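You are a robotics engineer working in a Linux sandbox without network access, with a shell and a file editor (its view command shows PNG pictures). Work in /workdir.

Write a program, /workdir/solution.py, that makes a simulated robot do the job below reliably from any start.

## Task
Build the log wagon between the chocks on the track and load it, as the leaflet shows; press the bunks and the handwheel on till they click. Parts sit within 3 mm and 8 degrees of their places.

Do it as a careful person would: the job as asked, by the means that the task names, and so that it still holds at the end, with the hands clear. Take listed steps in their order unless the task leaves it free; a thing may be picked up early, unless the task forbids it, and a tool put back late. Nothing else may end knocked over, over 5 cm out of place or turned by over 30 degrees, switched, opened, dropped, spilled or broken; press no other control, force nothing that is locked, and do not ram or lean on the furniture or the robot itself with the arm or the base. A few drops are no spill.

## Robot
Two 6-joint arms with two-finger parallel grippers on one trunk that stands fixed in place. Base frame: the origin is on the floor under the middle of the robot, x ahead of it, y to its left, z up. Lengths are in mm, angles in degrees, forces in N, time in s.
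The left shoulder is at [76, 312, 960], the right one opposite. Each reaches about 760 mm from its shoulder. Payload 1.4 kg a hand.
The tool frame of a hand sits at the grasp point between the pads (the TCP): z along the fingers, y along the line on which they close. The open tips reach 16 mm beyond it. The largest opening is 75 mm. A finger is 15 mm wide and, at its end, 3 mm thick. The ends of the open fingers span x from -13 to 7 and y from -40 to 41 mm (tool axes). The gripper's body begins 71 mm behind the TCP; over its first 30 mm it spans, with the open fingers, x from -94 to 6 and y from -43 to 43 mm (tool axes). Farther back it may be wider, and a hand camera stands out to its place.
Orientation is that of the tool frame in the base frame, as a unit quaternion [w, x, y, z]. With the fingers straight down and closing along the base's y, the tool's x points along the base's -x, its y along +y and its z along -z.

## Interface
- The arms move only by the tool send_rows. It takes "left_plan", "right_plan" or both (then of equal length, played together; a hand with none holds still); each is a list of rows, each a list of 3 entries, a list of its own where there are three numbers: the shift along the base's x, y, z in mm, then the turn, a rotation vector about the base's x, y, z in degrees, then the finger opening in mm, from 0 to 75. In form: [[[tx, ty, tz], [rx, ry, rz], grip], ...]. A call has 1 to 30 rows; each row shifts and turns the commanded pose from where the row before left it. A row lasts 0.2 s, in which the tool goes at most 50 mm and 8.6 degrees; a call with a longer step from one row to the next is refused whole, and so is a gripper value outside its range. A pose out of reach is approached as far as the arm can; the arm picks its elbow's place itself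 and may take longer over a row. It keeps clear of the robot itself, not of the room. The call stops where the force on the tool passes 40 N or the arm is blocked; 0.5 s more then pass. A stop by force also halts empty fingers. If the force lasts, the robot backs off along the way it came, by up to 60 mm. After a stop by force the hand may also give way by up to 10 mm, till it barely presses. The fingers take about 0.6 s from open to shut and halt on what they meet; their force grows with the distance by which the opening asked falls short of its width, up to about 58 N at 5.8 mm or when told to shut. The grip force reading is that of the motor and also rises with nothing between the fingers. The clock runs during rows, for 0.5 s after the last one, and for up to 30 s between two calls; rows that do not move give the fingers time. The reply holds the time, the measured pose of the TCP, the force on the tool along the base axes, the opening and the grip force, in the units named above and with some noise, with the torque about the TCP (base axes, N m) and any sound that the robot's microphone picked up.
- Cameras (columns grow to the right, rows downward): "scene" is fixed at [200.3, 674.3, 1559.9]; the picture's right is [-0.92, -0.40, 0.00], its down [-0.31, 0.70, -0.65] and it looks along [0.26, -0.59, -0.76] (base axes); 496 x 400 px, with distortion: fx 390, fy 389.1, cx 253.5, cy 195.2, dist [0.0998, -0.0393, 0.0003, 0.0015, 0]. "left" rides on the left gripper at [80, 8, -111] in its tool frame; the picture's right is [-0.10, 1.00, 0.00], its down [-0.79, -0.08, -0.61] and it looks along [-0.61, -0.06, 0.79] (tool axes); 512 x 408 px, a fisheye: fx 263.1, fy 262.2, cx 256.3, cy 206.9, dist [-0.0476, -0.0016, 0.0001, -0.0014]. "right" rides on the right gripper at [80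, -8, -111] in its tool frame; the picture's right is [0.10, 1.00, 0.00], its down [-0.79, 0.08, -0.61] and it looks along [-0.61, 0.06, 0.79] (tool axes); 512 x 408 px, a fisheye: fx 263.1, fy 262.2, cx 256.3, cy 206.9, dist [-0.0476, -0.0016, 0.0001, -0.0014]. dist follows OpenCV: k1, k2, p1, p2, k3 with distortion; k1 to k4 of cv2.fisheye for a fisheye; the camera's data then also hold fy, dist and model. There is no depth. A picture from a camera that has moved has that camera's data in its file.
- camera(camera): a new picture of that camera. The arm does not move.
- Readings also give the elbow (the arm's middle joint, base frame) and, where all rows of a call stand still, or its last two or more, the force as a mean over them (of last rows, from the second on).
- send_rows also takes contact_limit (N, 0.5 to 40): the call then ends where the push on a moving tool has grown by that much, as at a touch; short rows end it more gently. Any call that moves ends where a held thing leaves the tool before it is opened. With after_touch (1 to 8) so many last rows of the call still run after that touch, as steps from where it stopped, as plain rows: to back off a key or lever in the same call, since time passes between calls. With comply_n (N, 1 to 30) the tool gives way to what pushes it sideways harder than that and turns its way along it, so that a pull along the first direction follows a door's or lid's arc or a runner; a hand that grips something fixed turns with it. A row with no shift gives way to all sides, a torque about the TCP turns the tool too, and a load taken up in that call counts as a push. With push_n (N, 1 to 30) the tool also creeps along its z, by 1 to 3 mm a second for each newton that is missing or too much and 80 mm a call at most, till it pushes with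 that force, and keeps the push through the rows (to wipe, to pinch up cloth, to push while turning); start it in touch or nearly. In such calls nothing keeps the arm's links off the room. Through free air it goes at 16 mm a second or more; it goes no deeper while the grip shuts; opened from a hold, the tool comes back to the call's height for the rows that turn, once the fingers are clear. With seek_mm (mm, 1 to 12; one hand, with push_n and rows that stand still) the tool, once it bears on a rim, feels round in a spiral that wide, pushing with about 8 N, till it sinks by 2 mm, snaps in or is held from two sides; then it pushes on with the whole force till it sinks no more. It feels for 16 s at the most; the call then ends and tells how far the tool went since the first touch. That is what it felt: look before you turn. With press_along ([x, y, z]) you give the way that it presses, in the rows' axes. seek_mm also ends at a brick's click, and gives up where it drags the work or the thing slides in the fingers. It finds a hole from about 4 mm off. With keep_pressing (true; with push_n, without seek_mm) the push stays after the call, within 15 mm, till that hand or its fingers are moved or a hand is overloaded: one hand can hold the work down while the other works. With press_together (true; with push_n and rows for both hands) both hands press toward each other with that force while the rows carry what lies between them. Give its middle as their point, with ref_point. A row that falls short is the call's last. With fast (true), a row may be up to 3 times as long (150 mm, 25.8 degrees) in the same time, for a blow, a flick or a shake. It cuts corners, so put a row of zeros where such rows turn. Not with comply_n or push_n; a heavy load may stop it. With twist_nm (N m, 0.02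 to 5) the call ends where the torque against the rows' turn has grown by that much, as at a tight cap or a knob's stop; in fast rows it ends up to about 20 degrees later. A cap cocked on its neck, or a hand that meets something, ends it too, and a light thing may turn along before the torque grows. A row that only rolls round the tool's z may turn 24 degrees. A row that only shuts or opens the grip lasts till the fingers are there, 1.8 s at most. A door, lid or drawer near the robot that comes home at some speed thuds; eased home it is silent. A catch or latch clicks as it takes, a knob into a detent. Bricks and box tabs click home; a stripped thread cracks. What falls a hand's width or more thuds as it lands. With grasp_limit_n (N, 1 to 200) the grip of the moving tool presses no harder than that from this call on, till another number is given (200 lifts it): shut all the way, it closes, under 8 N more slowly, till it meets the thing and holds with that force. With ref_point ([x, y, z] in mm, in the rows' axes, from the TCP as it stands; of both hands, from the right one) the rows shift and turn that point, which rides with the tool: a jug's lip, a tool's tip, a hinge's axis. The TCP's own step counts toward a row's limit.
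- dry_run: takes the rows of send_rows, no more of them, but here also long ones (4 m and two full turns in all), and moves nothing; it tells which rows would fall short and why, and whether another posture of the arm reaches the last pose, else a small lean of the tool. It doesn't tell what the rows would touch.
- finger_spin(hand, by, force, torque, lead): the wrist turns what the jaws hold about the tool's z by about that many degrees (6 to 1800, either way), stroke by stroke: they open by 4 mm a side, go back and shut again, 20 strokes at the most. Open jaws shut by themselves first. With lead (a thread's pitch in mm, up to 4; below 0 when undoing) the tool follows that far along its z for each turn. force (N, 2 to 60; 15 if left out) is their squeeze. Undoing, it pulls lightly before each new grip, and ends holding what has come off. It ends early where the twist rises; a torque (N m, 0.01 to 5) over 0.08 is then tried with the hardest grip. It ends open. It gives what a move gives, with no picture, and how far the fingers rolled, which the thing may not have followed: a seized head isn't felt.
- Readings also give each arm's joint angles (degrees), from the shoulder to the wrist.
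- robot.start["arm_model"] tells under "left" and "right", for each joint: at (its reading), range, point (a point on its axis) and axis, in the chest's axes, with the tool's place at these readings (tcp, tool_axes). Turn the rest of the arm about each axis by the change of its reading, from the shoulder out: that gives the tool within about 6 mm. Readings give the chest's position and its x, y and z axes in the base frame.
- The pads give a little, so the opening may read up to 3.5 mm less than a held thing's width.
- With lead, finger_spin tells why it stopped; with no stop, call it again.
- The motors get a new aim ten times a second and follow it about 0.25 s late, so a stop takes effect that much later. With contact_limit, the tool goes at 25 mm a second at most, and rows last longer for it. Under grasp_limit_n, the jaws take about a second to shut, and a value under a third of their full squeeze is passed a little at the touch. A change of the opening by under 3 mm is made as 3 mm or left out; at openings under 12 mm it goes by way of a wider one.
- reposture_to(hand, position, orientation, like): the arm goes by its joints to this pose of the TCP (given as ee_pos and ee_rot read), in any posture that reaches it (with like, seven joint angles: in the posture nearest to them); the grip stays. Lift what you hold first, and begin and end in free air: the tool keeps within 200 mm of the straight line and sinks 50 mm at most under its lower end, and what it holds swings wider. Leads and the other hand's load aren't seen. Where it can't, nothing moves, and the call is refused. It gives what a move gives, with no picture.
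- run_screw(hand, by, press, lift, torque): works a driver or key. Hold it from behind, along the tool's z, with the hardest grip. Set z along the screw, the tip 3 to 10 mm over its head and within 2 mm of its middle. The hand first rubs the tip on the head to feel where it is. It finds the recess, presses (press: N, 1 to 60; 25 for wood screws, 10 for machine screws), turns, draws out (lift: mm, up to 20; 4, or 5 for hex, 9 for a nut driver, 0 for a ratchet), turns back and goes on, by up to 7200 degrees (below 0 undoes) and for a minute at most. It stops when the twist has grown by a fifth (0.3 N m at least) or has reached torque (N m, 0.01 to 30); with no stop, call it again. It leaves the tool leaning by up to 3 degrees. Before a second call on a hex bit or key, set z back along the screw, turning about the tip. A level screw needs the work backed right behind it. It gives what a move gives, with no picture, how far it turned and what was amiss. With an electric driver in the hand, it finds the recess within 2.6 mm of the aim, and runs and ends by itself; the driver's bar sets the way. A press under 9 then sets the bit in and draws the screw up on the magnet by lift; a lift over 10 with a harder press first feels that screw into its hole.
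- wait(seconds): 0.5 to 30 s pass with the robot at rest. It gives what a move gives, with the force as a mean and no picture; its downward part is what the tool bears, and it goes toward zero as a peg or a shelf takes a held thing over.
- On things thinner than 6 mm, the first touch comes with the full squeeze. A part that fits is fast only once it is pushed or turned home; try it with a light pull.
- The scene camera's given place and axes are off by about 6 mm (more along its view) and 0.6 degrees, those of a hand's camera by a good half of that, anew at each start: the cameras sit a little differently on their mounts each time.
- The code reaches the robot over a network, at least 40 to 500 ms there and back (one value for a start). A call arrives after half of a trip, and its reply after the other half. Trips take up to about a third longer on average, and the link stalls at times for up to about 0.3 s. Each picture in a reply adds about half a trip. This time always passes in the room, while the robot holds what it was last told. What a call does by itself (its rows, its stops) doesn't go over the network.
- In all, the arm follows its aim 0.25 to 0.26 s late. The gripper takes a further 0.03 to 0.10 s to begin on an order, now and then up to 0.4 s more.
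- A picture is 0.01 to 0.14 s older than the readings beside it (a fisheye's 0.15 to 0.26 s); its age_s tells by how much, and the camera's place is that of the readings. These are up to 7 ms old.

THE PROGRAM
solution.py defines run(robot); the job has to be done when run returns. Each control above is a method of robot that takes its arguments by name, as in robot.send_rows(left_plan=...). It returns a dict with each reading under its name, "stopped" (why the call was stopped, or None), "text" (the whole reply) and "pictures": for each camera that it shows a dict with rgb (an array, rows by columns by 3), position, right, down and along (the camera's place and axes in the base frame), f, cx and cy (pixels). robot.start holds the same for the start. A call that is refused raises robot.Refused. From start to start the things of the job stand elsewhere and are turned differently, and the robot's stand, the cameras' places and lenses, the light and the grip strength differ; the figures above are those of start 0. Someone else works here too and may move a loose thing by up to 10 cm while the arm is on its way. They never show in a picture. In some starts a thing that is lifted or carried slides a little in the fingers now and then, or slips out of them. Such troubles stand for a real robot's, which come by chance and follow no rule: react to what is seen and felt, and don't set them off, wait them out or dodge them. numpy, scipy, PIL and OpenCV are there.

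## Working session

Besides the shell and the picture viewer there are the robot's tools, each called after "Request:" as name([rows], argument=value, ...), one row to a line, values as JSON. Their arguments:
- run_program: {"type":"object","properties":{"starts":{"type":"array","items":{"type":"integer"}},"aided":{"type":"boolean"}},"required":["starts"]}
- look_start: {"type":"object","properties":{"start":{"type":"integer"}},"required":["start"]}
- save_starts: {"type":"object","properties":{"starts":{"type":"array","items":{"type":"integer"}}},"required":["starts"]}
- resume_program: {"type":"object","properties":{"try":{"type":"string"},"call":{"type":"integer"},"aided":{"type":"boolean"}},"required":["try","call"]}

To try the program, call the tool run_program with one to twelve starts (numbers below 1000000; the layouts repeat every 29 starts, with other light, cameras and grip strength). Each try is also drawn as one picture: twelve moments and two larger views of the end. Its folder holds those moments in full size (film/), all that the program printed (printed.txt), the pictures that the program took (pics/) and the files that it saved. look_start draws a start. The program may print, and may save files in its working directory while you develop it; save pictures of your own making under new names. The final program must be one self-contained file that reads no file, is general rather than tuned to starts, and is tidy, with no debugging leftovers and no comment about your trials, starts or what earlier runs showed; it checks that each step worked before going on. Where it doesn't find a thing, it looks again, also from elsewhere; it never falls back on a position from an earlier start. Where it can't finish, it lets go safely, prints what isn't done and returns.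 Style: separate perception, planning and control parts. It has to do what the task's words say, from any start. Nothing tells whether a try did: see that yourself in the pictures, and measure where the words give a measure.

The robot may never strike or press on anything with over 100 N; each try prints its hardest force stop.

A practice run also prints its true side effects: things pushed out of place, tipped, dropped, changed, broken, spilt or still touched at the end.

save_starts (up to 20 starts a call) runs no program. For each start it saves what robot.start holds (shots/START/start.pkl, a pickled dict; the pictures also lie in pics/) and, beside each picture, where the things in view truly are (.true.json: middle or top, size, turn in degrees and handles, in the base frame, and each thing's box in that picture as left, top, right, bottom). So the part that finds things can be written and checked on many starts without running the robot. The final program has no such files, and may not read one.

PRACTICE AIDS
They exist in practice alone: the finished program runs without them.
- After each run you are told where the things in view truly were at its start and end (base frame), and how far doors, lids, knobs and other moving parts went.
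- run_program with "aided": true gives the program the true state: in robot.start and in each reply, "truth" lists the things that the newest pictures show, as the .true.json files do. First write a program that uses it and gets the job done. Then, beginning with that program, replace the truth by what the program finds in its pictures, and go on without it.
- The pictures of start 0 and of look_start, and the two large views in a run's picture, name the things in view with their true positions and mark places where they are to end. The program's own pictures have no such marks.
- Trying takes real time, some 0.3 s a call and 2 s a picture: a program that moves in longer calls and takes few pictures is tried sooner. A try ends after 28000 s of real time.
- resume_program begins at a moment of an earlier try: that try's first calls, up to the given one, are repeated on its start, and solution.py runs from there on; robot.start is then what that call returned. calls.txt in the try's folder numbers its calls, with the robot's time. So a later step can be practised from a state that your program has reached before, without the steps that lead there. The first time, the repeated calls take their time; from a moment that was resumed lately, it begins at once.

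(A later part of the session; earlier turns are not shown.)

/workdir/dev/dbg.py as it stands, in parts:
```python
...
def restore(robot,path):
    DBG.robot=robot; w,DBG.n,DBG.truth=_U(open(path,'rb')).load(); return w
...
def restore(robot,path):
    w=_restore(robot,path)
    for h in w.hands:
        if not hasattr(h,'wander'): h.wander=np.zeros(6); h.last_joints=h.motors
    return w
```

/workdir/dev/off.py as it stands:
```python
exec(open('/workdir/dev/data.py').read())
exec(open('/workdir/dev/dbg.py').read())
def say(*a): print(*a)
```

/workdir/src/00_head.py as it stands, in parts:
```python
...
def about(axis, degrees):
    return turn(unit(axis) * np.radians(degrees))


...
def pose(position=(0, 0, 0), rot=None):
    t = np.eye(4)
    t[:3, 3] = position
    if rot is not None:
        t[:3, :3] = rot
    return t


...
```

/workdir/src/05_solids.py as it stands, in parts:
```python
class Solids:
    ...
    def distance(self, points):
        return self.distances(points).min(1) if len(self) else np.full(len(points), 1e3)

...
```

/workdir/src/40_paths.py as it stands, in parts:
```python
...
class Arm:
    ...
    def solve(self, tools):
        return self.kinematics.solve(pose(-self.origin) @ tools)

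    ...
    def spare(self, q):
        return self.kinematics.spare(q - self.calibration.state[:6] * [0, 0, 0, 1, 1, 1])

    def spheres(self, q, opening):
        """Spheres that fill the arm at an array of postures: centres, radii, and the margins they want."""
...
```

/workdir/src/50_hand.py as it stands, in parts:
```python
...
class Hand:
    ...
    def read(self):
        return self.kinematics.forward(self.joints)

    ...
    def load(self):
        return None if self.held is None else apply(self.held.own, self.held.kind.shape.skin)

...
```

View /workdir/v/a.png

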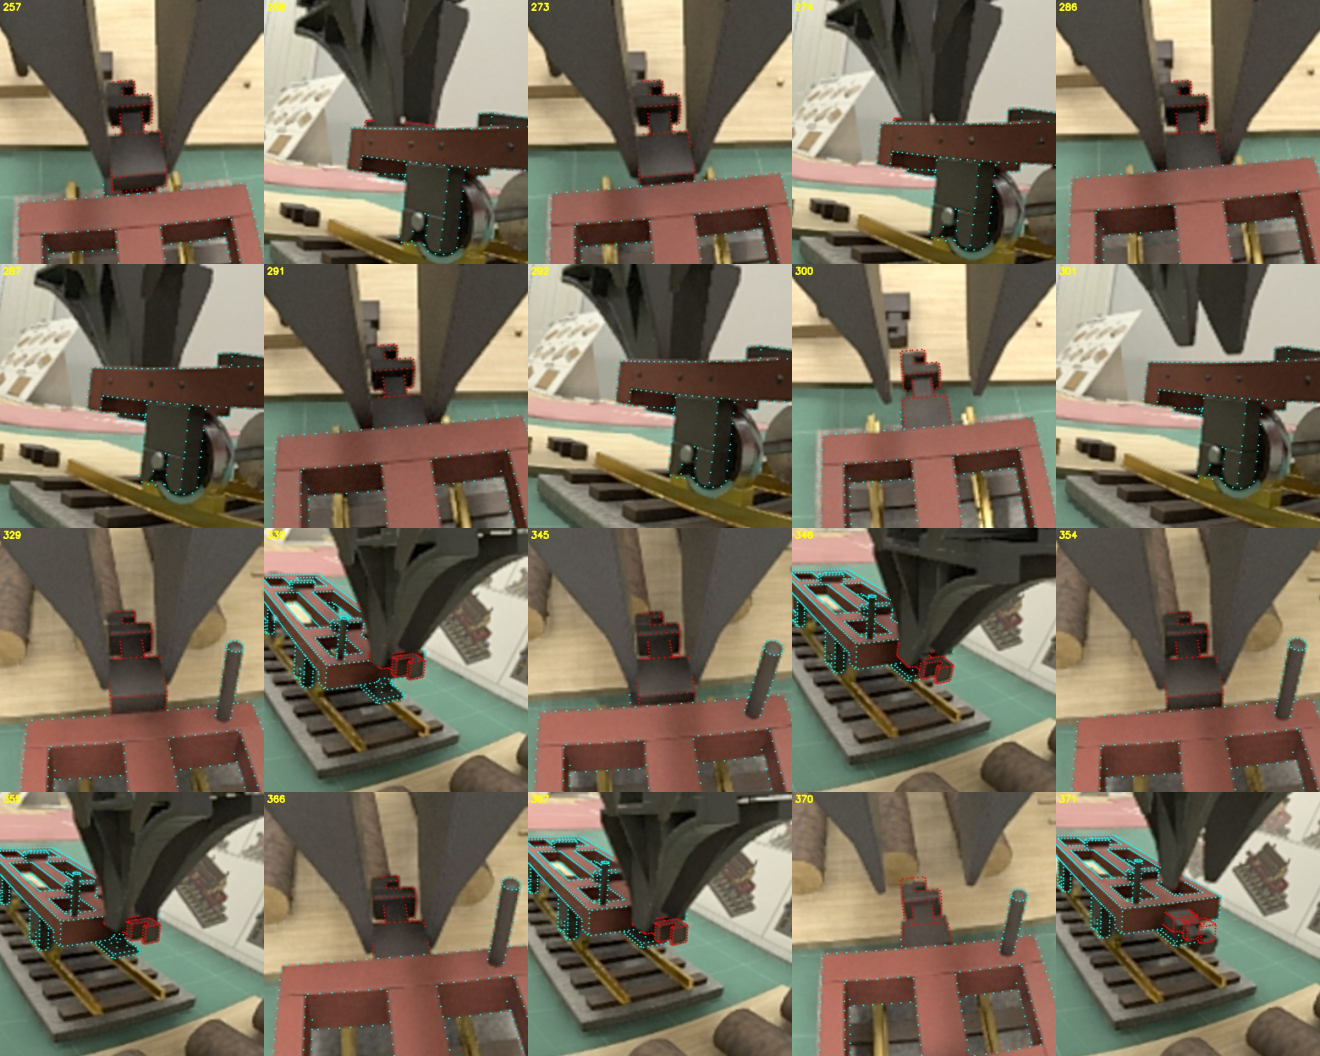

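```bash
cd /workdir; cat > /tmp/a.py <<'P'
exec(open('/workdir/dev/off.py').read())
w=restore(None,'/workdir/runs/015_start4/cp_frame.pkl'); S=w.scene; L,R=w.hands
for n in range(29):
    T={}
    for f in glob.glob('shots/%d/pics/*.true.json'%n):
        d=json.load(open(f)); d=d if isinstance(d,list) else d['things']
        for t in d: T[(t['name'],tuple(t['centre']))]=t
    tr=[t for t in T.values() if 'track' in t['name']][0]['centre']
    o=[]
    for t in T.values():
        c=np.array(t['centre']); 
        if t['name'] in('knuckle coupler','brake handwheel'):
            r=np.hypot(*(c[:2]-[60,300])); 
            if r>660 or t['tilt']>3: o.append('%s r%d (%d,%d,%d) y%d t%d'%(t['name'].split()[1],r,c[0]-tr[0],c[1]-tr[1],c[2],t['yaw'],t['tilt']))
        if t['name']=='log bunk' and t['tilt']>40: o.append('bunk t%d'%t['tilt'])
    print(n,tr[:2],len([t for t in T.values() if t['name'] in('knuckle coupler','brake handwheel')]),'; '.join(o))
A=L.arm; A.calibration.state[:]=0
room=box((150,1500),(-900,900),(600,742))
for z in (749,752):
  for roll in (0,10,20,30,40,50,60,70,90):
    best=(0,)
    for lean in range(30,85,3):
      for yaw in (-20,-10,0,10,20):
        rot=about(EZ,yaw)@about(EY,-lean)@DOWN@about(EZ,roll)
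        rs=np.arange(640,780,3.); T=np.array([pose(np.array([60+r,300,z])-rot@PAD,rot) for r in rs]); q=A.solve(T); ok=A.spare(q)>-2
        if not ok.any(): continue
        k=np.where(ok)[0][-1]
        c,rad,m=A.spheres(q[k:k+1],30); nf=2*len(FINGER_SPHERES)
        if (room.distance(c[0][nf:])-rad[nf:]-m[nf:]).min()>0 and rs[k]>best[0]: best=(rs[k],lean,yaw,np.degrees(np.arcsin(rot[2,1])).round(),(room.distance(c[0][:nf])-rad[:nf]).min().round(1))
    print(z,roll,[float(b) for b in best])
P
python /tmp/a.py
```

```text
Traceback (most recent call last):
  File "/tmp/a.py", line 8, in <module>
    tr=[t for t in T.values() if 'track' in t['name']][0]['centre']
       ~~~~~~~~~~~~~~~~~~~~~~~~~~~~~~~~~~~~~~~~~~~~~~~^^^
IndexError: list index out of range
```

```bash
cd /workdir; sed -i "s/    tr=\[t for t in T.values() if 'track' in t\['name'\]\]\[0\]\['centre'\]/    tr=([t for t in T.values() if 'track' in t['name']]+[dict(centre=[0,0,0])])[0]['centre']/" /tmp/a.py; python /tmp/a.py; ls shots | tr '\n' ' '
```

```text
0 [0, 0] 3 handwheel r692 (751,352,748) y-46 t0
1 [0, 0] 3 
2 [0, 0] 3 
3 [0, 0] 3 coupler r727 (786,347,748) y69 t0
4 [435.0, 100.0] 3 
5 [0, 0] 3 
6 [0, 0] 3 
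7 [0, 0] 3 coupler r740 (798,365,748) y-78 t0
8 [535.0, 0.0] 3 coupler r707 (228,221,748) y-70 t0; bunk t90
9 [0, 0] 3 
10 [0, 0] 3 bunk t90; handwheel r733 (791,355,748) y89 t0
11 [0, 0] 3 coupler r703 (763,291,748) y-74 t0
12 [0, 0] 3 
13 [0, 0] 3 handwheel r587 (647,331,750) y100 t55
14 [0, 0] 3 coupler r711 (763,411,748) y-2 t0
15 [0, 0] 3 handwheel r674 (726,409,748) y170 t0
16 [0, 0] 3 
17 [485.0, 50.0] 3 
18 [0, 0] 3 
19 [0, 0] 3 
20 [485.0, 50.0] 3 handwheel r676 (251,264,748) y-64 t0
21 [0, 0] 3 coupler r673 (722,426,748) y-154 t0; handwheel r662 (697,482,748) y138 t0
22 [0, 0] 3 handwheel r740 (796,385,748) y-2 t0
23 [0, 0] 3 coupler r733 (788,208,748) y149 t0
24 [0, 0] 3 coupler r721 (776,391,748) y-51 t0
25 [0, 0] 3 
26 [435.0, 0.0] 3 coupler r484 (104,226,754) y-22 t18; bunk t90
27 [0, 0] 3 
28 [435.0, 0.0] 3 bunk t90
749 0 [691.0, 48.0, 0.0, 0.0, -0.7]
749 10 [700.0, 51.0, -10.0, 8.0, -2.8]
749 20 [703.0, 51.0, -10.0, 15.0, -4.8]
749 30 [715.0, 54.0, -10.0, 24.0, -6.7]
749 40 [727.0, 57.0, -10.0, 33.0, -8.4]
749 50 [742.0, 63.0, -20.0, 43.0, -10.1]
749 60 [751.0, 66.0, -10.0, 52.0, -11.1]
749 70 [751.0, 66.0, -20.0, 59.0, -11.5]
749 90 [754.0, 63.0, -20.0, 63.0, -10.8]
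752 0 [700.0, 51.0, 0.0, 0.0, 2.3]
752 10 [700.0, 51.0, -10.0, 8.0, 0.2]
752 20 [712.0, 54.0, -10.0, 16.0, -1.9]
752 30 [724.0, 57.0, -10.0, 25.0, -3.9]
752 40 [733.0, 60.0, -10.0, 34.0, -5.6]
752 50 [742.0, 63.0, -20.0, 43.0, -7.1]
752 60 [754.0, 69.0, -20.0, 54.0, -8.2]
752 70 [754.0, 66.0, -10.0, 59.0, -8.5]
752 90 [757.0, 66.0, -20.0, 66.0, -7.9]
0 1 10 11 12 13 14 15 16 17 18 19 2 20 21 22 23 24 25 26 27 28 3 4 5 6 7 8 9 
```

```bash
cd /workdir; cat src/22_find.py; sed -n 1,22p src/12_fingers.py
```

```text
# ======================================================================================================
# Perception: finding things
# ======================================================================================================

# Colours beside the mat's, as (log red/green, log blue/green, log green): in the light, in shade, and their spread.
PAINTS = {"mat": ((0.0, 0.0, 0.2), (0.04, -0.03, -0.8), 0.06), "board": ((0.5, -0.09, 0.5), (0.55, -0.2, -0.6), 0.028),
          "oak": ((0.6, -0.22, 0.25), (0.68, -0.45, -0.8), 0.028), "bark": ((0.57, -0.01, -0.3), (0.65, -0.25, -1.4), 0.028),
          "red": ((0.98, 0.05, -0.5), (1.22, -0.33, -1.8), 0.09), "black": ((0.46, 0.11, -0.6), (0.55, -0.2, -1.6), 0.035),
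          "brass": ((0.42, -0.33, -0.3), (0.64, -1.0, -0.2), 0.06), "steel": ((0.39, 0.16, 0.7), (0.42, 0.08, -0.45), 0.035)}


def paint_shares(view):
    """For each paint a picture of how likely each pixel is to show it (0 to 255)."""
    logs = np.log(view.tone + 3)
    logs -= np.median(logs[view.mat], 0) if view.mat.sum() > 500 else np.log([82, 116, 92], dtype=np.float32)
    colour = np.stack([logs[..., 0] - logs[..., 1], 0.6 * (logs[..., 2] - logs[..., 1]), 0.2 * logs[..., 1]])
    grain = (0.5 * view.noise / (view.tone[..., 1] + 3)) ** 2
    odds = {}
    for name, (lit, shaded, spread) in PAINTS.items():
        lit, shaded = np.float32([lit, shaded]) * np.float32([1, 0.6, 0.2])
        off, way = colour - lit[:, None, None], shaded - lit
        off -= np.clip(np.tensordot(way / (way @ way), off, 1), 0, 1) * way[:, None, None]
        odds[name] = (1 + (off ** 2).sum(0) / (spread ** 2 + grain) / 6) ** -5
    total = sum(odds.values()) + 0.03
    odds["dark"] = odds["bark"] + odds["black"]
    return {name: (255 * value / total).astype(np.uint8) for name, value in odds.items()}


def open_sight(view):
    """A picture that is 255 where the camera sees past its own hand."""
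    rays = view.lens.pixel_rays[2::4, 2::4]
    points = apply(view.pose, 400 * rays.reshape(-1, 3))
    free = view.shows(view.project(points)) & ~view.fingers_hide(points)
    free = cv2.erode(255 * free.reshape(rays.shape[:2]).astype(np.uint8), np.ones((2, 2), np.uint8))
    return cv2.resize(free, (view.lens.width, view.lens.height))


def evidence(views, points, paint):
    """How far the views agree that each point has the paint (0 to 1), and how many of them see it."""
    padded = np.resize(points, (len(points) // 500 + 1, 500, 3)).astype(np.float32)
    total, seen = 0.0, 0.0
    for view in views:
        if view.paints is None:
            view.paints, view.sight = paint_shares(view), open_sight(view)
        local = (padded - view.pose[:3, 3].astype(np.float32)) @ view.pose[:3, :3].astype(np.float32)
        pixels = view.lens.project(local)
        weight = sample(view.sight, pixels) / (255 + (local ** 2).sum(2) ** 2 / 1e8)
        total, seen = total + weight * sample(view.paints[paint], pixels) / 255, seen + weight
    return (total / (seen + 0.3)).ravel()[:len(points)], seen.ravel()[:len(points)]


def scattered(body, grain, low, high, count):
    """Points, spread evenly, whose distance from the body lies between low and high."""
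    hull = sharp_edges(body, 10.0)[:, 0]
    axes = [np.arange(a - high, b + high, grain * 0.7) for a, b in zip(hull.min(0), hull.max(0))]
    points = np.stack(np.meshgrid(*axes), -1).reshape(-1, 3)
    distance = body.distance(points)
    return thinned(points[(distance > low) & (distance < high)], count)


def painted(body, paint, grain, count, halo=0.6):
    """Marks that tell a body of one paint: points within it that have the paint, and points round it that don't."""
    return [(scattered(body, grain, -99, -0.25 * grain, count), paint, 1.0),
            (scattered(body, grain, 1.5 * grain, 2.2 * grain, count), paint, -halo)]


def edging(half_x, half_y, z, count=40):
    """Marks that tell a slab on the mat by its rim."""
    def rim(grown, height):
        x, y = half_x + grown, half_y + grown
        corners = np.array([(x, y, height), (-x, y, height), (-x, -y, height), (x, -y, height)])
        return np.concatenate([np.linspace(corners[k - 1], corners[k], count // 4, endpoint=False) for k in range(4)])

    return [(rim(9, 0), "mat", 0.6), (rim(-6, z), "mat", -0.6)]


def stances(tilts, step, sweep=360):
    """Turns of a thing that stands at each (axis, angle) of tilt and faces each way."""
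    return [about(EZ, yaw) @ about(axis, angle) for axis, angle in tilts for yaw in range(0, sweep, step)]


def rolls(kind, axis, angles):
    return [pose(kind.centre) @ spun(axis, angle) @ pose(-kind.centre) for angle in angles]


Look = collections.namedtuple("Look", "grain marks stances likenesses play least")
LEVEL = [(EX, 0)]
RAILS = np.array([(x, 24 * side, 25) for x in np.linspace(-130, 130, 14) for side in SIDES])
RIM = circle(np.array([0, 0, 10.5]), 11.7, 6.0)[0]
LOOKS = {
    TRACK: Look(5, edging(140, 55, 10) + [(RAILS, "brass", 1.0)], stances(LEVEL, 3, 180), [np.eye(4)], 0.01, 0.35),
    LEAFLET: Look(7, edging(97, 210, 1), [about(EZ, yaw) for yaw in range(-15, 16, 3)], [np.eye(4)], 0.5, 0.25),
    LOG_BOARD: Look(6, edging(110, 145, 8) + [(edging(98, 133, 8)[1][0], "board", 0.5)], stances(LEVEL, 3, 180),
                    [np.eye(4)], 0.01, 0.35),
    FRAME_BOARD: Look(6, edging(90, 145, 8) + [(edging(86, 141, 8)[1][0], "board", 0.5)], stances(LEVEL, 3, 180),
                      turnings(EZ, 180), 0.01, 0.35),
    FRAME: Look(4, painted(union(box(both_ways(100), y, (31, 42)) for y in ((-38, -30), (-7, 7), (30, 38))), "red", 4, 45)
                + [(np.array([(98 * s, y, 38) for s in SIDES for y in (-20, 20)]), "red", 0.3)],
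                stances(LEVEL, 4, 180), turnings(EZ, 180), 8, 0.45),
    LOG: Look(4, painted(LOG.shape.body, "dark", 4, 30), stances(LEVEL, 6, 180) + stances([(EY, 12)], 8), [np.eye(4)], 8, 0.4),
    STAKE: Look(2.5, painted(cylinder((0, 0, 10), (0, 0, 60), 3.6), "black", 2.5, 16),
                [np.eye(3)] + stances([(EY, 12)], 60) + stances([(EY, a) for a in (65, 78, 90, 102)], 9),
                [np.eye(4), *rolls(STAKE, EX, [180])], 10, 0.45),
    COUPLER: Look(2.5, painted(COUPLER.shape.body, "black", 2.5, 20), stances(LEVEL, 12, 180) + stances([(EY, 20)], 15),
                  [flip @ roll for flip in turnings(EZ, 180) for roll in rolls(COUPLER, EX, (0, 90, 180, 270))], 15, 0.45),
    HANDWHEEL: Look(2.5, [(np.r_[RIM, [(0, 0, 11), (0, 0, 8)]], "brass", 1.0), (RIM * [1.7, 1.7, 1], "brass", -1.0)],
                    [np.eye(3)] + stances([(EY, 35)], 45), [np.eye(4), pose((0, 0, 20.5), about(EX, 180))], 15, 0.35),
    BUNK: Look(3, painted(BUNK.shape.body, "oak", 3, 26), stances(LEVEL, 8, 180) + stances([(EX, 10), (EX, 22)], 8),
               rolls(BUNK, EY, (0, 25, -25, 65, -65, 90, -90, 180)), 12, 0.45),
    WHEELSET: Look(2.5, [(np.array([(0, y, 1) for y in (-35, -31, -16, -8, 0, 8, 16, 31, 35)]), "steel", 0.8),
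                         (np.array([(x, 24.5 * s, 15 - abs(x) / 4) for s in SIDES for x in (-5, 0, 5)]), "steel", 0.4),
                         (np.array([(x, y, 1) for x in (-9, 9) for y in (-10, 0, 10)]), "steel", -0.8),
                         (np.array([(0, y, z) for y in (-44, 44) for z in (0, 9)] + [(0, 0, 12)]), "steel", -0.5)],
                   stances(LEVEL, 10, 180) + stances([(EX, a) for a in (12, 25)], 10)
                   + stances([(EX, a) for a in (45, 68, 85)], 18), [np.eye(4)], 12, 0.33),
}


def likely_poses(kind, views, low, high, taken, count):
    """Poses at which the paints tell of such a thing, the likeliest first.

    Its origin is sought between low and high in x and y, its lowest point between them in z."""
    look = LOOKS[kind]
    marks = np.concatenate([points for points, _, _ in look.marks])
    margin = np.linalg.norm(marks, axis=1).max() + look.grain
    lifts = np.array([-(kind.shape.hull @ rot[2]).min() * (look.play >= 1) for rot in look.stances])
    heights = np.array([marks @ rot[2] + lift for rot, lift in zip(look.stances, lifts)])
    corner = np.r_[low[:2] - margin, low[2] + min(heights.min(), lifts.min()) - 2 * look.grain]
    top = np.r_[high[:2] + margin, high[2] + max(heights.max(), lifts.max()) + 2 * look.grain]
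    x, y, z = (np.arange(a, b + look.grain, look.grain) for a, b in zip(corner, top))
    grid = np.stack(np.meshgrid(z, y, x, indexing="ij")[::-1], -1).reshape(-1, 3)
    volumes = {paint: evidence(views, grid, paint)[0] for paint in {paint for _, paint, _ in look.marks}}
    for volume in volumes.values() if len(taken) else ():
        lit = np.nonzero(volume > 0.15)[0]
        for part in np.array_split(lit, len(lit) // 4000 + 1):
            volume[part[taken.distance(grid[part]) < 1.5]] = 0
    layer, strides = len(x) * len(y), np.array([1, len(x), len(x) * len(y)])
    best, which, level = np.full(layer, -9.0, np.float32), np.zeros(layer, int), np.zeros(layer, int)
    for k, (rot, lift) in enumerate(zip(look.stances, lifts)):
        first, last = np.round((np.array([low[2], high[2]]) + lift - z[0]) / look.grain).astype(int)
        score = np.zeros((last + 1 - first) * layer, np.float32)
        for points, paint, weight in look.marks:
            starts = first * layer + np.round(points @ rot.T / look.grain).astype(int) @ strides
            total = np.zeros_like(score)
            for start in starts:
                total += volumes[paint][start:start + len(score)]
            score += np.float32(weight / len(points)) * total
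        score = score.reshape(-1, layer)
        better = score.max(0) > best
        best[better], which[better], level[better] = score.max(0)[better], k, first + score[:, better].argmax(0)
    best[~((grid[:layer, :2] >= low[:2]) & (grid[:layer, :2] <= high[:2])).all(1)] = -9
    found = []
    while len(found) < count and best.max() > max(0.08, 0.4 * found[0][0] if found else 0):
        cell = best.argmax()
        found.append((best[cell], pose(grid[cell + level[cell] * layer], look.stances[which[cell]])))
        best[np.linalg.norm(grid[:layer, :2] - grid[cell, :2], axis=1) < max(3 * look.grain, 0.3 * margin)] = -9
    return [t for _, t in found]


def paint_score(kind, t, views):
    return sum(weight * evidence(views, apply(t, points), paint)[0].mean() for points, paint, weight in LOOKS[kind].marks)


def best_views(views, point, count=5):
    """The nearest and surest views that show a point."""
    point = np.array([point])
    showing = [view for view in views if view.shows(view.project(point))[0] and not view.fingers_hide(point)[0]]
    return sorted(showing, key=lambda view: np.linalg.norm(view.pose[:3, 3] - point) + 250 * view.doubt(point[0]))[:count]


def refine(kind, t, views, screens):
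    """The best fit of the kind's shape near a likely pose, or near one that looks alike."""
    look = LOOKS[kind]
    prior = spread_prior([2 * look.grain] * 2 + [min(look.play, 2 * look.grain), look.play, look.play, 12])
    if look.play < 1:
        t = pose((*t[:2, 3], MAT_Z), t[:3, :3])
    guesses = [t @ alike for alike in look.likenesses if kind is not STAKE or (t @ alike)[2, 2] > -0.5]
    fits = [fit_shape(kind.shape, guess, views[:3], prior, (6, 4, 3), screens) for guess in guesses]
    fits = sorted(fits, key=lambda fit: -fit.support)[:3]
    fits = [fit_shape(kind.shape, fit.pose, views, prior, (4, 3, 2, 1.5, 1.5), screens) for fit in fits]
    return max(fits, key=lambda fit: fit.support)


def find(kind, views, low, high, count, others):
    """Up to so many things of a kind between two corners, apart from the other things' solids."""
    low, high, rated = np.array(low, float), np.array(high, float), []
    for t in likely_poses(kind, views, low, high, others, 2 * count + 2):
        near = best_views(views, apply(t, kind.centre))
        if len(near) >= 2:
            fit = refine(kind, t, near, others.near(t[:3, 3], 220))
            fit.paint = paint_score(kind, fit.pose, near)
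            rated.append((fit.support + 0.5 * fit.paint, fit))
    found = []
    for _, fit in sorted(rated, key=lambda entry: -entry[0]):
        inside = apply(fit.pose, LOOKS[kind].marks[0][0])
        if len(found) < count and fit.support > LOOKS[kind].least and (others.distance(inside) < 0).mean() < 0.2:
            found.append(fit)
            others = others + kind.shape.body.at(fit.pose)
    find.rated = rated
    return found
class Fingers:
    """The two fingers as their own camera sees them, in the tool's axes."""

    # Straight stretches of a finger's silhouette: two ends as (x, distance from the pad's plane, z), and a count.
    STRETCHES = (((-10.7, -0.1, 9.0), (-30.5, 0.85, -12.2), 14), ((6.7, 3.1, 11.6), (6.4, 6.9, -9.5), 8),
                 ((6.3, 8.9, -15.8), (6.4, 19.8, -42.2), 10), ((5.9, 1.1, 15.5), (5.9, 1.4, 15.5), 2))
    # The finger's section at several z: the x of its slanted edge, and its thickness.
    Z = (-62.0, -52.0, -42.0, -27.0, -12.0, 11.0, 16.0)
    BACK = (-95.0, -95.0, -77.0, -50.0, -31.0, -9.5, -4.5)
    THICK = (26.0, 24.0, 20.0, 13.6, 7.4, 3.2, 2.4)
    FRONT = 6.5

    def __init__(self, opening):
        self.opening = opening

    @property
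    def body(self):
        levels = (16, 11, 4, -4, -12, -20, -27, -35, -42, -52, -62)
        return union(box((np.interp((a + b) / 2, self.Z, self.BACK), self.FRONT),
                         side * (self.opening / 2 + np.array([0, np.interp((a + b) / 2, self.Z, self.THICK)])), (a, b))
                     for a, b in zip(levels, levels[1:]) for side in SIDES)
```

```bash
cd /workdir; ls; wc -l src/* dev/*; cat dev/mk.sh
```

```text
__pycache__
dev
pics
runs
shots
solution.py
src
start0
v
   100 src/00_head.py
   153 src/05_solids.py
   176 src/10_camera.py
    52 src/12_fingers.py
   145 src/15_fit.py
    57 src/16_register.py
   160 src/20_parts.py
   200 src/22_find.py
    47 src/24_scene.py
   144 src/30_arm.py
   191 src/40_paths.py
    78 src/42_grasps.py
   202 src/50_hand.py
   113 src/60_worker.py
    34 src/62_place.py
    18 dev/cam0.py
    38 dev/cols.py
    43 dev/data.py
    68 dev/dbg.py
     2 dev/ef.sh
    33 dev/evalfind.py
    26 dev/ex1.py
    20 dev/ex10.py
    20 dev/ex11.py
     8 dev/ex12.py
     9 dev/ex13.py
    17 dev/ex14.py
    19 dev/ex15.py
    21 dev/ex2.py
    36 dev/ex3.py
    22 dev/ex4.py
    47 dev/ex5.py
    33 dev/ex6.py
    29 dev/ex7.py
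    11 dev/ex8.py
    22 dev/ex9.py
    77 dev/ex_base.py
    41 dev/fitarm.py
    27 dev/gt.py
    20 dev/ident.py
    29 dev/kin0.py
     3 dev/load.py
    69 dev/m_finger.py
    15 dev/m_frame.py
    40 dev/m_rest.py
    32 dev/meas.py
     7 dev/mk.sh
     8 dev/mont.py
     3 dev/off.py
    12 dev/ov.py
     9 dev/poses007.pkl
    27 dev/reg.py
    20 dev/reg2.py
    40 dev/servosim.py
    23 dev/surv.py
    54 dev/v7.py
  2950 total
#!/bin/bash
cd /workdir; python - "$@" <<'P'
import glob,sys
parts=[open(f).read().strip('\n') for f in sorted(glob.glob('src/*.py'))+sys.argv[1:]]
open('solution.py','w').write('\n\n\n'.join(parts)+'\n')
P
python -m py_compile solution.py && wc -l solution.py
```

```bash
cd /workdir; cat src/00_head.py src/20_parts.py src/24_scene.py
```

```text
"""Builds the log wagon on the chocked track and loads it, as the leaflet shows.

Perception registers each hand picture to the grid of the cutting mat and fits models of the parts to it.
Planning chooses grasps that the arms can reach at both the pick and the place, clear of everything else.
Control drives the soft arms by their readings and checks each step. Lengths in mm, angles in degrees.
"""
import collections
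import copy
import itertools

import cv2
import numpy as np
from scipy import linalg, ndimage
from scipy.sparse import csgraph
from scipy.spatial.transform import Rotation

# ======================================================================================================
# Geometry
# ======================================================================================================

EX, EY, EZ = np.eye(3)
SIDES = (-1, 1)


def unit(v):
    v = np.asarray(v, float)
    return v / (np.linalg.norm(v, axis=-1, keepdims=True) + 1e-12)


def turn(rotvec_rad):
    return cv2.Rodrigues(np.asarray(rotvec_rad, float))[0]


def turns(axis, radians):
    """Rotation matrices about one unit axis, for an array of angles."""
    cross = np.cross(np.eye(3), axis)
    angle = np.asarray(radians, float)[..., None, None]
    return np.eye(3) + np.sin(angle) * cross + (1 - np.cos(angle)) * (cross @ cross)


def about(axis, degrees):
    return turn(unit(axis) * np.radians(degrees))


def rotvec(rot):
    return Rotation.from_matrix(rot).as_rotvec()


def pose(position=(0, 0, 0), rot=None):
    t = np.eye(4)
    t[:3, 3] = position
    if rot is not None:
        t[:3, :3] = rot
    return t


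def flat_pose(x, y, z, yaw=0.0):
    return pose((x, y, z), about(EZ, yaw))


def spun(axis, degrees):
    return pose(rot=about(axis, degrees))


def inverse(t):
    return pose(-t[:3, :3].T @ t[:3, 3], t[:3, :3].T)


def apply(t, points):
    return np.asarray(points, float) @ t[:3, :3].T + t[:3, 3]


def shifted(t, shift):
    return pose(t[:3, 3] + shift, t[:3, :3])


def nudged(t, step):
    """The pose shifted by step[:3] and turned about its own origin by the rotation vector step[3:] (rad)."""
    return pose(t[:3, 3] + step[:3], turn(step[3:]) @ t[:3, :3])


def difference(a, b):
    """The step that nudges pose b into pose a."""
    return np.r_[a[:3, 3] - b[:3, 3], rotvec(a[:3, :3] @ b[:3, :3].T)]


def gap(a, b):
    """Distance (mm) and angle (degrees) between two poses."""
    step = difference(a, b)
    return np.linalg.norm(step[:3]), np.degrees(np.linalg.norm(step[3:]))


def yaw_of(t):
    return np.degrees(np.arctan2(t[1, 0], t[0, 0]))


def wrapped(value, period=360.0):
    return (value + period / 2) % period - period / 2


# ======================================================================================================
# The kit: shapes of the things, and their places on the wagon
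# ======================================================================================================

BOARD_Z = 8.0
AXLE_X = 52.0
AXLE_Z = 42.0
SEAT_Z = 9.5
DECK_Z = 41.0
STAFF = (98.0, -26.0)


def both_ways(half):
    return -half, half


def track_shape():
    parts = [box(both_ways(140), both_ways(55), (0, 10.5))]
    parts += [box(28.1 * (k - 4.5) + np.array([-6, 6]), both_ways(46), (9, 14)) for k in range(10)]
    for side in SIDES:
        rail = 24 * side + np.array([-1.4, 1.4])
        parts.append(box(both_ways(140), rail, (13, 26)))
        parts += [box(a * AXLE_X + b * np.array([14.3, 19]), rail, (25, 32)) for a in SIDES for b in SIDES]
    return Shape(union(parts), 5.0)


def frame_shape():
    parts = [box(both_ways(93), both_ways(7), (29.5, DECK_Z)), cylinder((*STAFF, 40), (*STAFF, 70.8), 2.5)]
    for s in SIDES:
        parts += [box(both_ways(93), (30 * s, 38 * s), (29.5, DECK_Z)), box((92.2 * s, 104 * s), both_ways(38), (22.6, DECK_Z)),
                  box((43 * s, 61 * s), both_ways(31), (29.5, DECK_Z)), box((48.1 * s, 55.9 * s), both_ways(11.9), (40, 49)),
                  box((100 * s, 124 * s), both_ways(10), (18.6, 22)), box((110.2 * s, 117.8 * s), both_ways(3.8), (21, 29))]
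        for r in SIDES:
            parts.append(box((41 * s, 63 * s), (30 * r, 37 * r), (SEAT_Z + 3, 30)))
            parts += [box(AXLE_X * s + k * np.array([3.5, 11]), (30 * r, 37 * r), (0, 14)) for k in SIDES]
    return Shape(union(parts), 3.5)


def wheelset_shape():
    parts = [cylinder((0, -38, 0), (0, 38, 0), 3)]
    for s in SIDES:
        parts += [cylinder((0, a * s, 0), (0, b * s, 0), r) for a, b, r in ((20.3, 21.2, 18), (21, 27.6, 16))]
    return Shape(union(parts), 3.0, rings=[((0, 27.9 * s, 0), 13.2, s * EY) for s in SIDES])


def coupler_shape():
    return Shape(union([box((-19.7, -2.8), both_ways(8.85), (0, 9.6)), box((-4, 8), both_ways(3.9), (0.2, 8.2)),
                        box((7.4, 12.4), both_ways(7.65), (0.3, 11.8)), box((12, 19.8), (2.5, 7.65), (0.3, 11.8)),
                        box((16.8, 19.8), (-2.5, 3.5), (0.3, 11.8))]), 1.8)


def handwheel_shape():
    hub = cylinder((0, 0, 0), (0, 0, 10.5), 4.8) + cylinder((0, 0, 11), (0, 0, 13), 3.6)
    return Shape(hub + cylinder((0, 0, 9.9), (0, 0, 12), 12.5), 2.0, rings=[((0, 0, 12), 10.1, EZ)])


def bunk_shape():
    holes = [((0, 35 * s, 14), 3.15, EZ) for s in SIDES]
    return Shape(box(both_ways(8.9), both_ways(43.9), (0, 14)), 3.0, rings=holes)


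def stake_shape():
    return Shape(cylinder((0, 0, 9.2), (0, 0, 60), 3.7) + cylinder((0, 0, 0.3), (0, 0, 10), 2.85), 2.0)


def log_shape():
    return Shape(cylinder((-75, 0, 0), (75, 0, 0), 15), 4.0)


def frame_board_shape():
    return Shape(box(both_ways(90), both_ways(145), (0, BOARD_Z)) + box((39.6, 57.5), (-138, 5), (7, 20)), 6.0)


def log_board_shape():
    return Shape(box(both_ways(110), both_ways(145), (0, BOARD_Z)), 6.0)


def leaflet_shape():
    lean = pose((-97, 0, 0), about(EY, 27.5))
    return Shape(box((0, 150), both_ways(210), (0, 297)).at(lean), 9.0, box((0, 0.8), both_ways(210), (0, 297)).at(lean))


PAD = np.array([0.5, 0.0, 10.5])
Grip = collections.namedtuple("Grip", "pose width cost fitting")


def grips(width, closing, down, points, leans, both_hands=False, fitting=True, cost=0.0):
    """Ways to hold a part, with the middle of the pads at each point, the first being the best.

    A lean turns the hand about the line on which it closes, its camera going down. Only a fitting grip
    serves to put the part in its place."""
    found = []
    for sign, (rank, point), lean in itertools.product(SIDES if both_hands else (1,), enumerate(points), leans):
        y = sign * np.array(closing, float)
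        rot = np.array([np.cross(y, down), y, down]).T @ about(EY, -lean)
        found.append(Grip(pose(point - rot @ PAD, rot), width, cost + 0.25 * rank + ((lean - 10) / 28) ** 2, fitting))
    return found


def turnings(axis, step, flip=None):
    spins = [spun(axis, angle) for angle in range(0, 360, step)]
    return spins if flip is None else spins + [spun(flip, 180) @ spin for spin in spins]


class Kind:
    """A kind of part: its shape, the turns that leave it the same, how to hold it, and how deep it goes in."""

    def __init__(self, name, shape, symmetries=(np.eye(4),), ways=(), depth=0.0, centre=(0, 0, 0)):
        self.name, self.shape, self.depth, self.centre = name, shape, depth, np.array(centre, float)
        self.symmetries, self.grips = np.array(symmetries), list(ways)


LEANS = (*range(-40, 40, 10), *range(35, 66, 5))
TRACK = Kind("track", track_shape(), turnings(EZ, 180))
LEAFLET = Kind("leaflet", leaflet_shape(), centre=(-90, 0, 15))
FRAME_BOARD = Kind("frame board", frame_board_shape())
LOG_BOARD = Kind("log board", log_board_shape(), turnings(EZ, 180))
WHEELSET = Kind("wheelset", wheelset_shape(), turnings(EY, 10, EZ),
                grips(6, EX, -EZ, [(0, y, 0) for y in (0, 4, -4, 8, -8)], range(0, 56, 5)), 8)
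FRAME = Kind("frame", frame_shape(), ways=grips(14, EY, -EZ, [(x, 0, 35) for x in (0, 14, -14)], LEANS, True),
             depth=14, centre=(0, 0, 35.5))
COUPLER = Kind("coupler", coupler_shape(), depth=7, centre=(0, 0, 6),
               ways=grips(17.6, EY, -EZ, [(x, 0, z) for z in (7.3, 8.5, 9.7) for x in (-9, -6)], LEANS, True)
               + grips(39.4, EX, -EZ, [(0, 2.5, z) for z in (7.5, 9.7)], LEANS, True, fitting=False, cost=1.0))
BUNK = Kind("bunk", bunk_shape(), turnings(EZ, 180),
            grips(18, EX, -EZ, [(0, y, z) for y in (0, 12, -12) for z in (8.5, 10.5)], LEANS), 8, (0, 0, 7))
HANDWHEEL = Kind("handwheel", handwheel_shape(), turnings(EZ, 10),
                 grips(26, EY, -EZ, [(0, 0, 9.5), (0, 0, 11)], LEANS), 9, (0, 0, 6.5))
STAKE = Kind("stake", stake_shape(), turnings(EZ, 10), grips(7.8, EY, -EZ, [(0, 0, 46), (0, 0, 53)], LEANS), 9, (0, 0, 30))
LOG = Kind("log", log_shape(), turnings(EX, 10, EZ),
           grips(30, EY, -EZ, [(x, 0, z) for x in (0, 14, -14) for z in (0.5, 2.5)], range(-30, 51, 10)), 10)


class Thing:
    """A thing in the room. One that sits on another goes along with it."""

    def __init__(self, kind, t, carrier=None):
        self.kind, self.carrier, self.done = kind, carrier, False
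        self.pose = t

    @property
    def pose(self):
        return self.own if self.carrier is None else self.carrier.pose @ self.own

    @pose.setter
    def pose(self, t):
        self.own = t if self.carrier is None else inverse(self.carrier.pose) @ t

    @property
    def centre(self):
        return apply(self.pose, self.kind.centre)

    @property
    def solids(self):
        return self.kind.shape.body.at(self.pose)

    def mount_on(self, carrier):
        t = self.pose
        self.carrier = carrier
        self.pose = t
# ======================================================================================================
# Perception: what is known of the room
# ======================================================================================================

LANDMARKS = (TRACK, FRAME_BOARD, LOG_BOARD, LEAFLET)
FIXED = (0.15, 0.15, 0.15, 0.05, 0.05, 0.05)
RESTING = (3, 3, 0.7, 1.5, 1.5, 6)
SEATED = (1.0, 1.0, 0.5, 0.5, 0.5, 1.0)
IN_HAND = (2, 0.5, 2, 1.5, 5, 1.5)


class Scene:
    """The things, the latest views of them, and the parts of the room that the arms keep out of."""

    def __init__(self):
        self.things, self.views, self.origin = [], collections.deque(maxlen=20), None
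        self.room = box((150, 1500), (-900, 900), (600, 850)) + box((570, 1500), (-300, 330), (600, 1050))

    def of(self, *kinds):
        return [thing for thing in self.things if thing.kind in kinds]

    def solids(self, *but):
        return union(thing.solids for thing in self.things if thing not in but)

    def screens(self, thing):
        return self.solids(thing).near(thing.centre, 240)

    def adjust(self, priors, views):
        """Fits the things and the views together, with the help of the landmarks that the views show."""
        landmarks = [thing for thing in self.of(*LANDMARKS)
                     if min(thing.solids.distance(np.array([view.pose[:3, 3] for view in views]))) < 260]
        priors = {thing: spread_prior(FIXED) for thing in landmarks} | priors
        return adjust(priors, views, {thing: self.screens(thing) for thing in priors}) if priors else {}

    def follow(self, thing, views, spread, axes):
        """The best fit of a thing near where it was, starting from there and from round about."""
        prior, screens, first = spread_prior(spread, axes), self.screens(thing), thing.pose
        loose = np.array(spread) * [1, 1, 1, *[np.pi / 180] * 3] * (np.array(spread) >= [2, 2, 2, 4, 4, 4])
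        steps = [np.zeros(6)] + [np.kron(np.eye(2), axes) @ (size * step) for step in np.diag(loose) if step.any()
                                 for size in (-2.5, -1, 1, 2.5)]
        fits = [fit_shape(thing.kind.shape, nudged(first, step), views, prior, (5, 4, 3, 2), screens) for step in steps]

        def merit(fit):
            return fit.support - 0.002 * difference(fit.pose, first) @ prior @ difference(fit.pose, first)

        fits = sorted(fits, key=merit)[-2:]
        return max((fit_shape(thing.kind.shape, fit.pose, views, prior, (3, 2, 1.5), screens) for fit in fits), key=merit)
```

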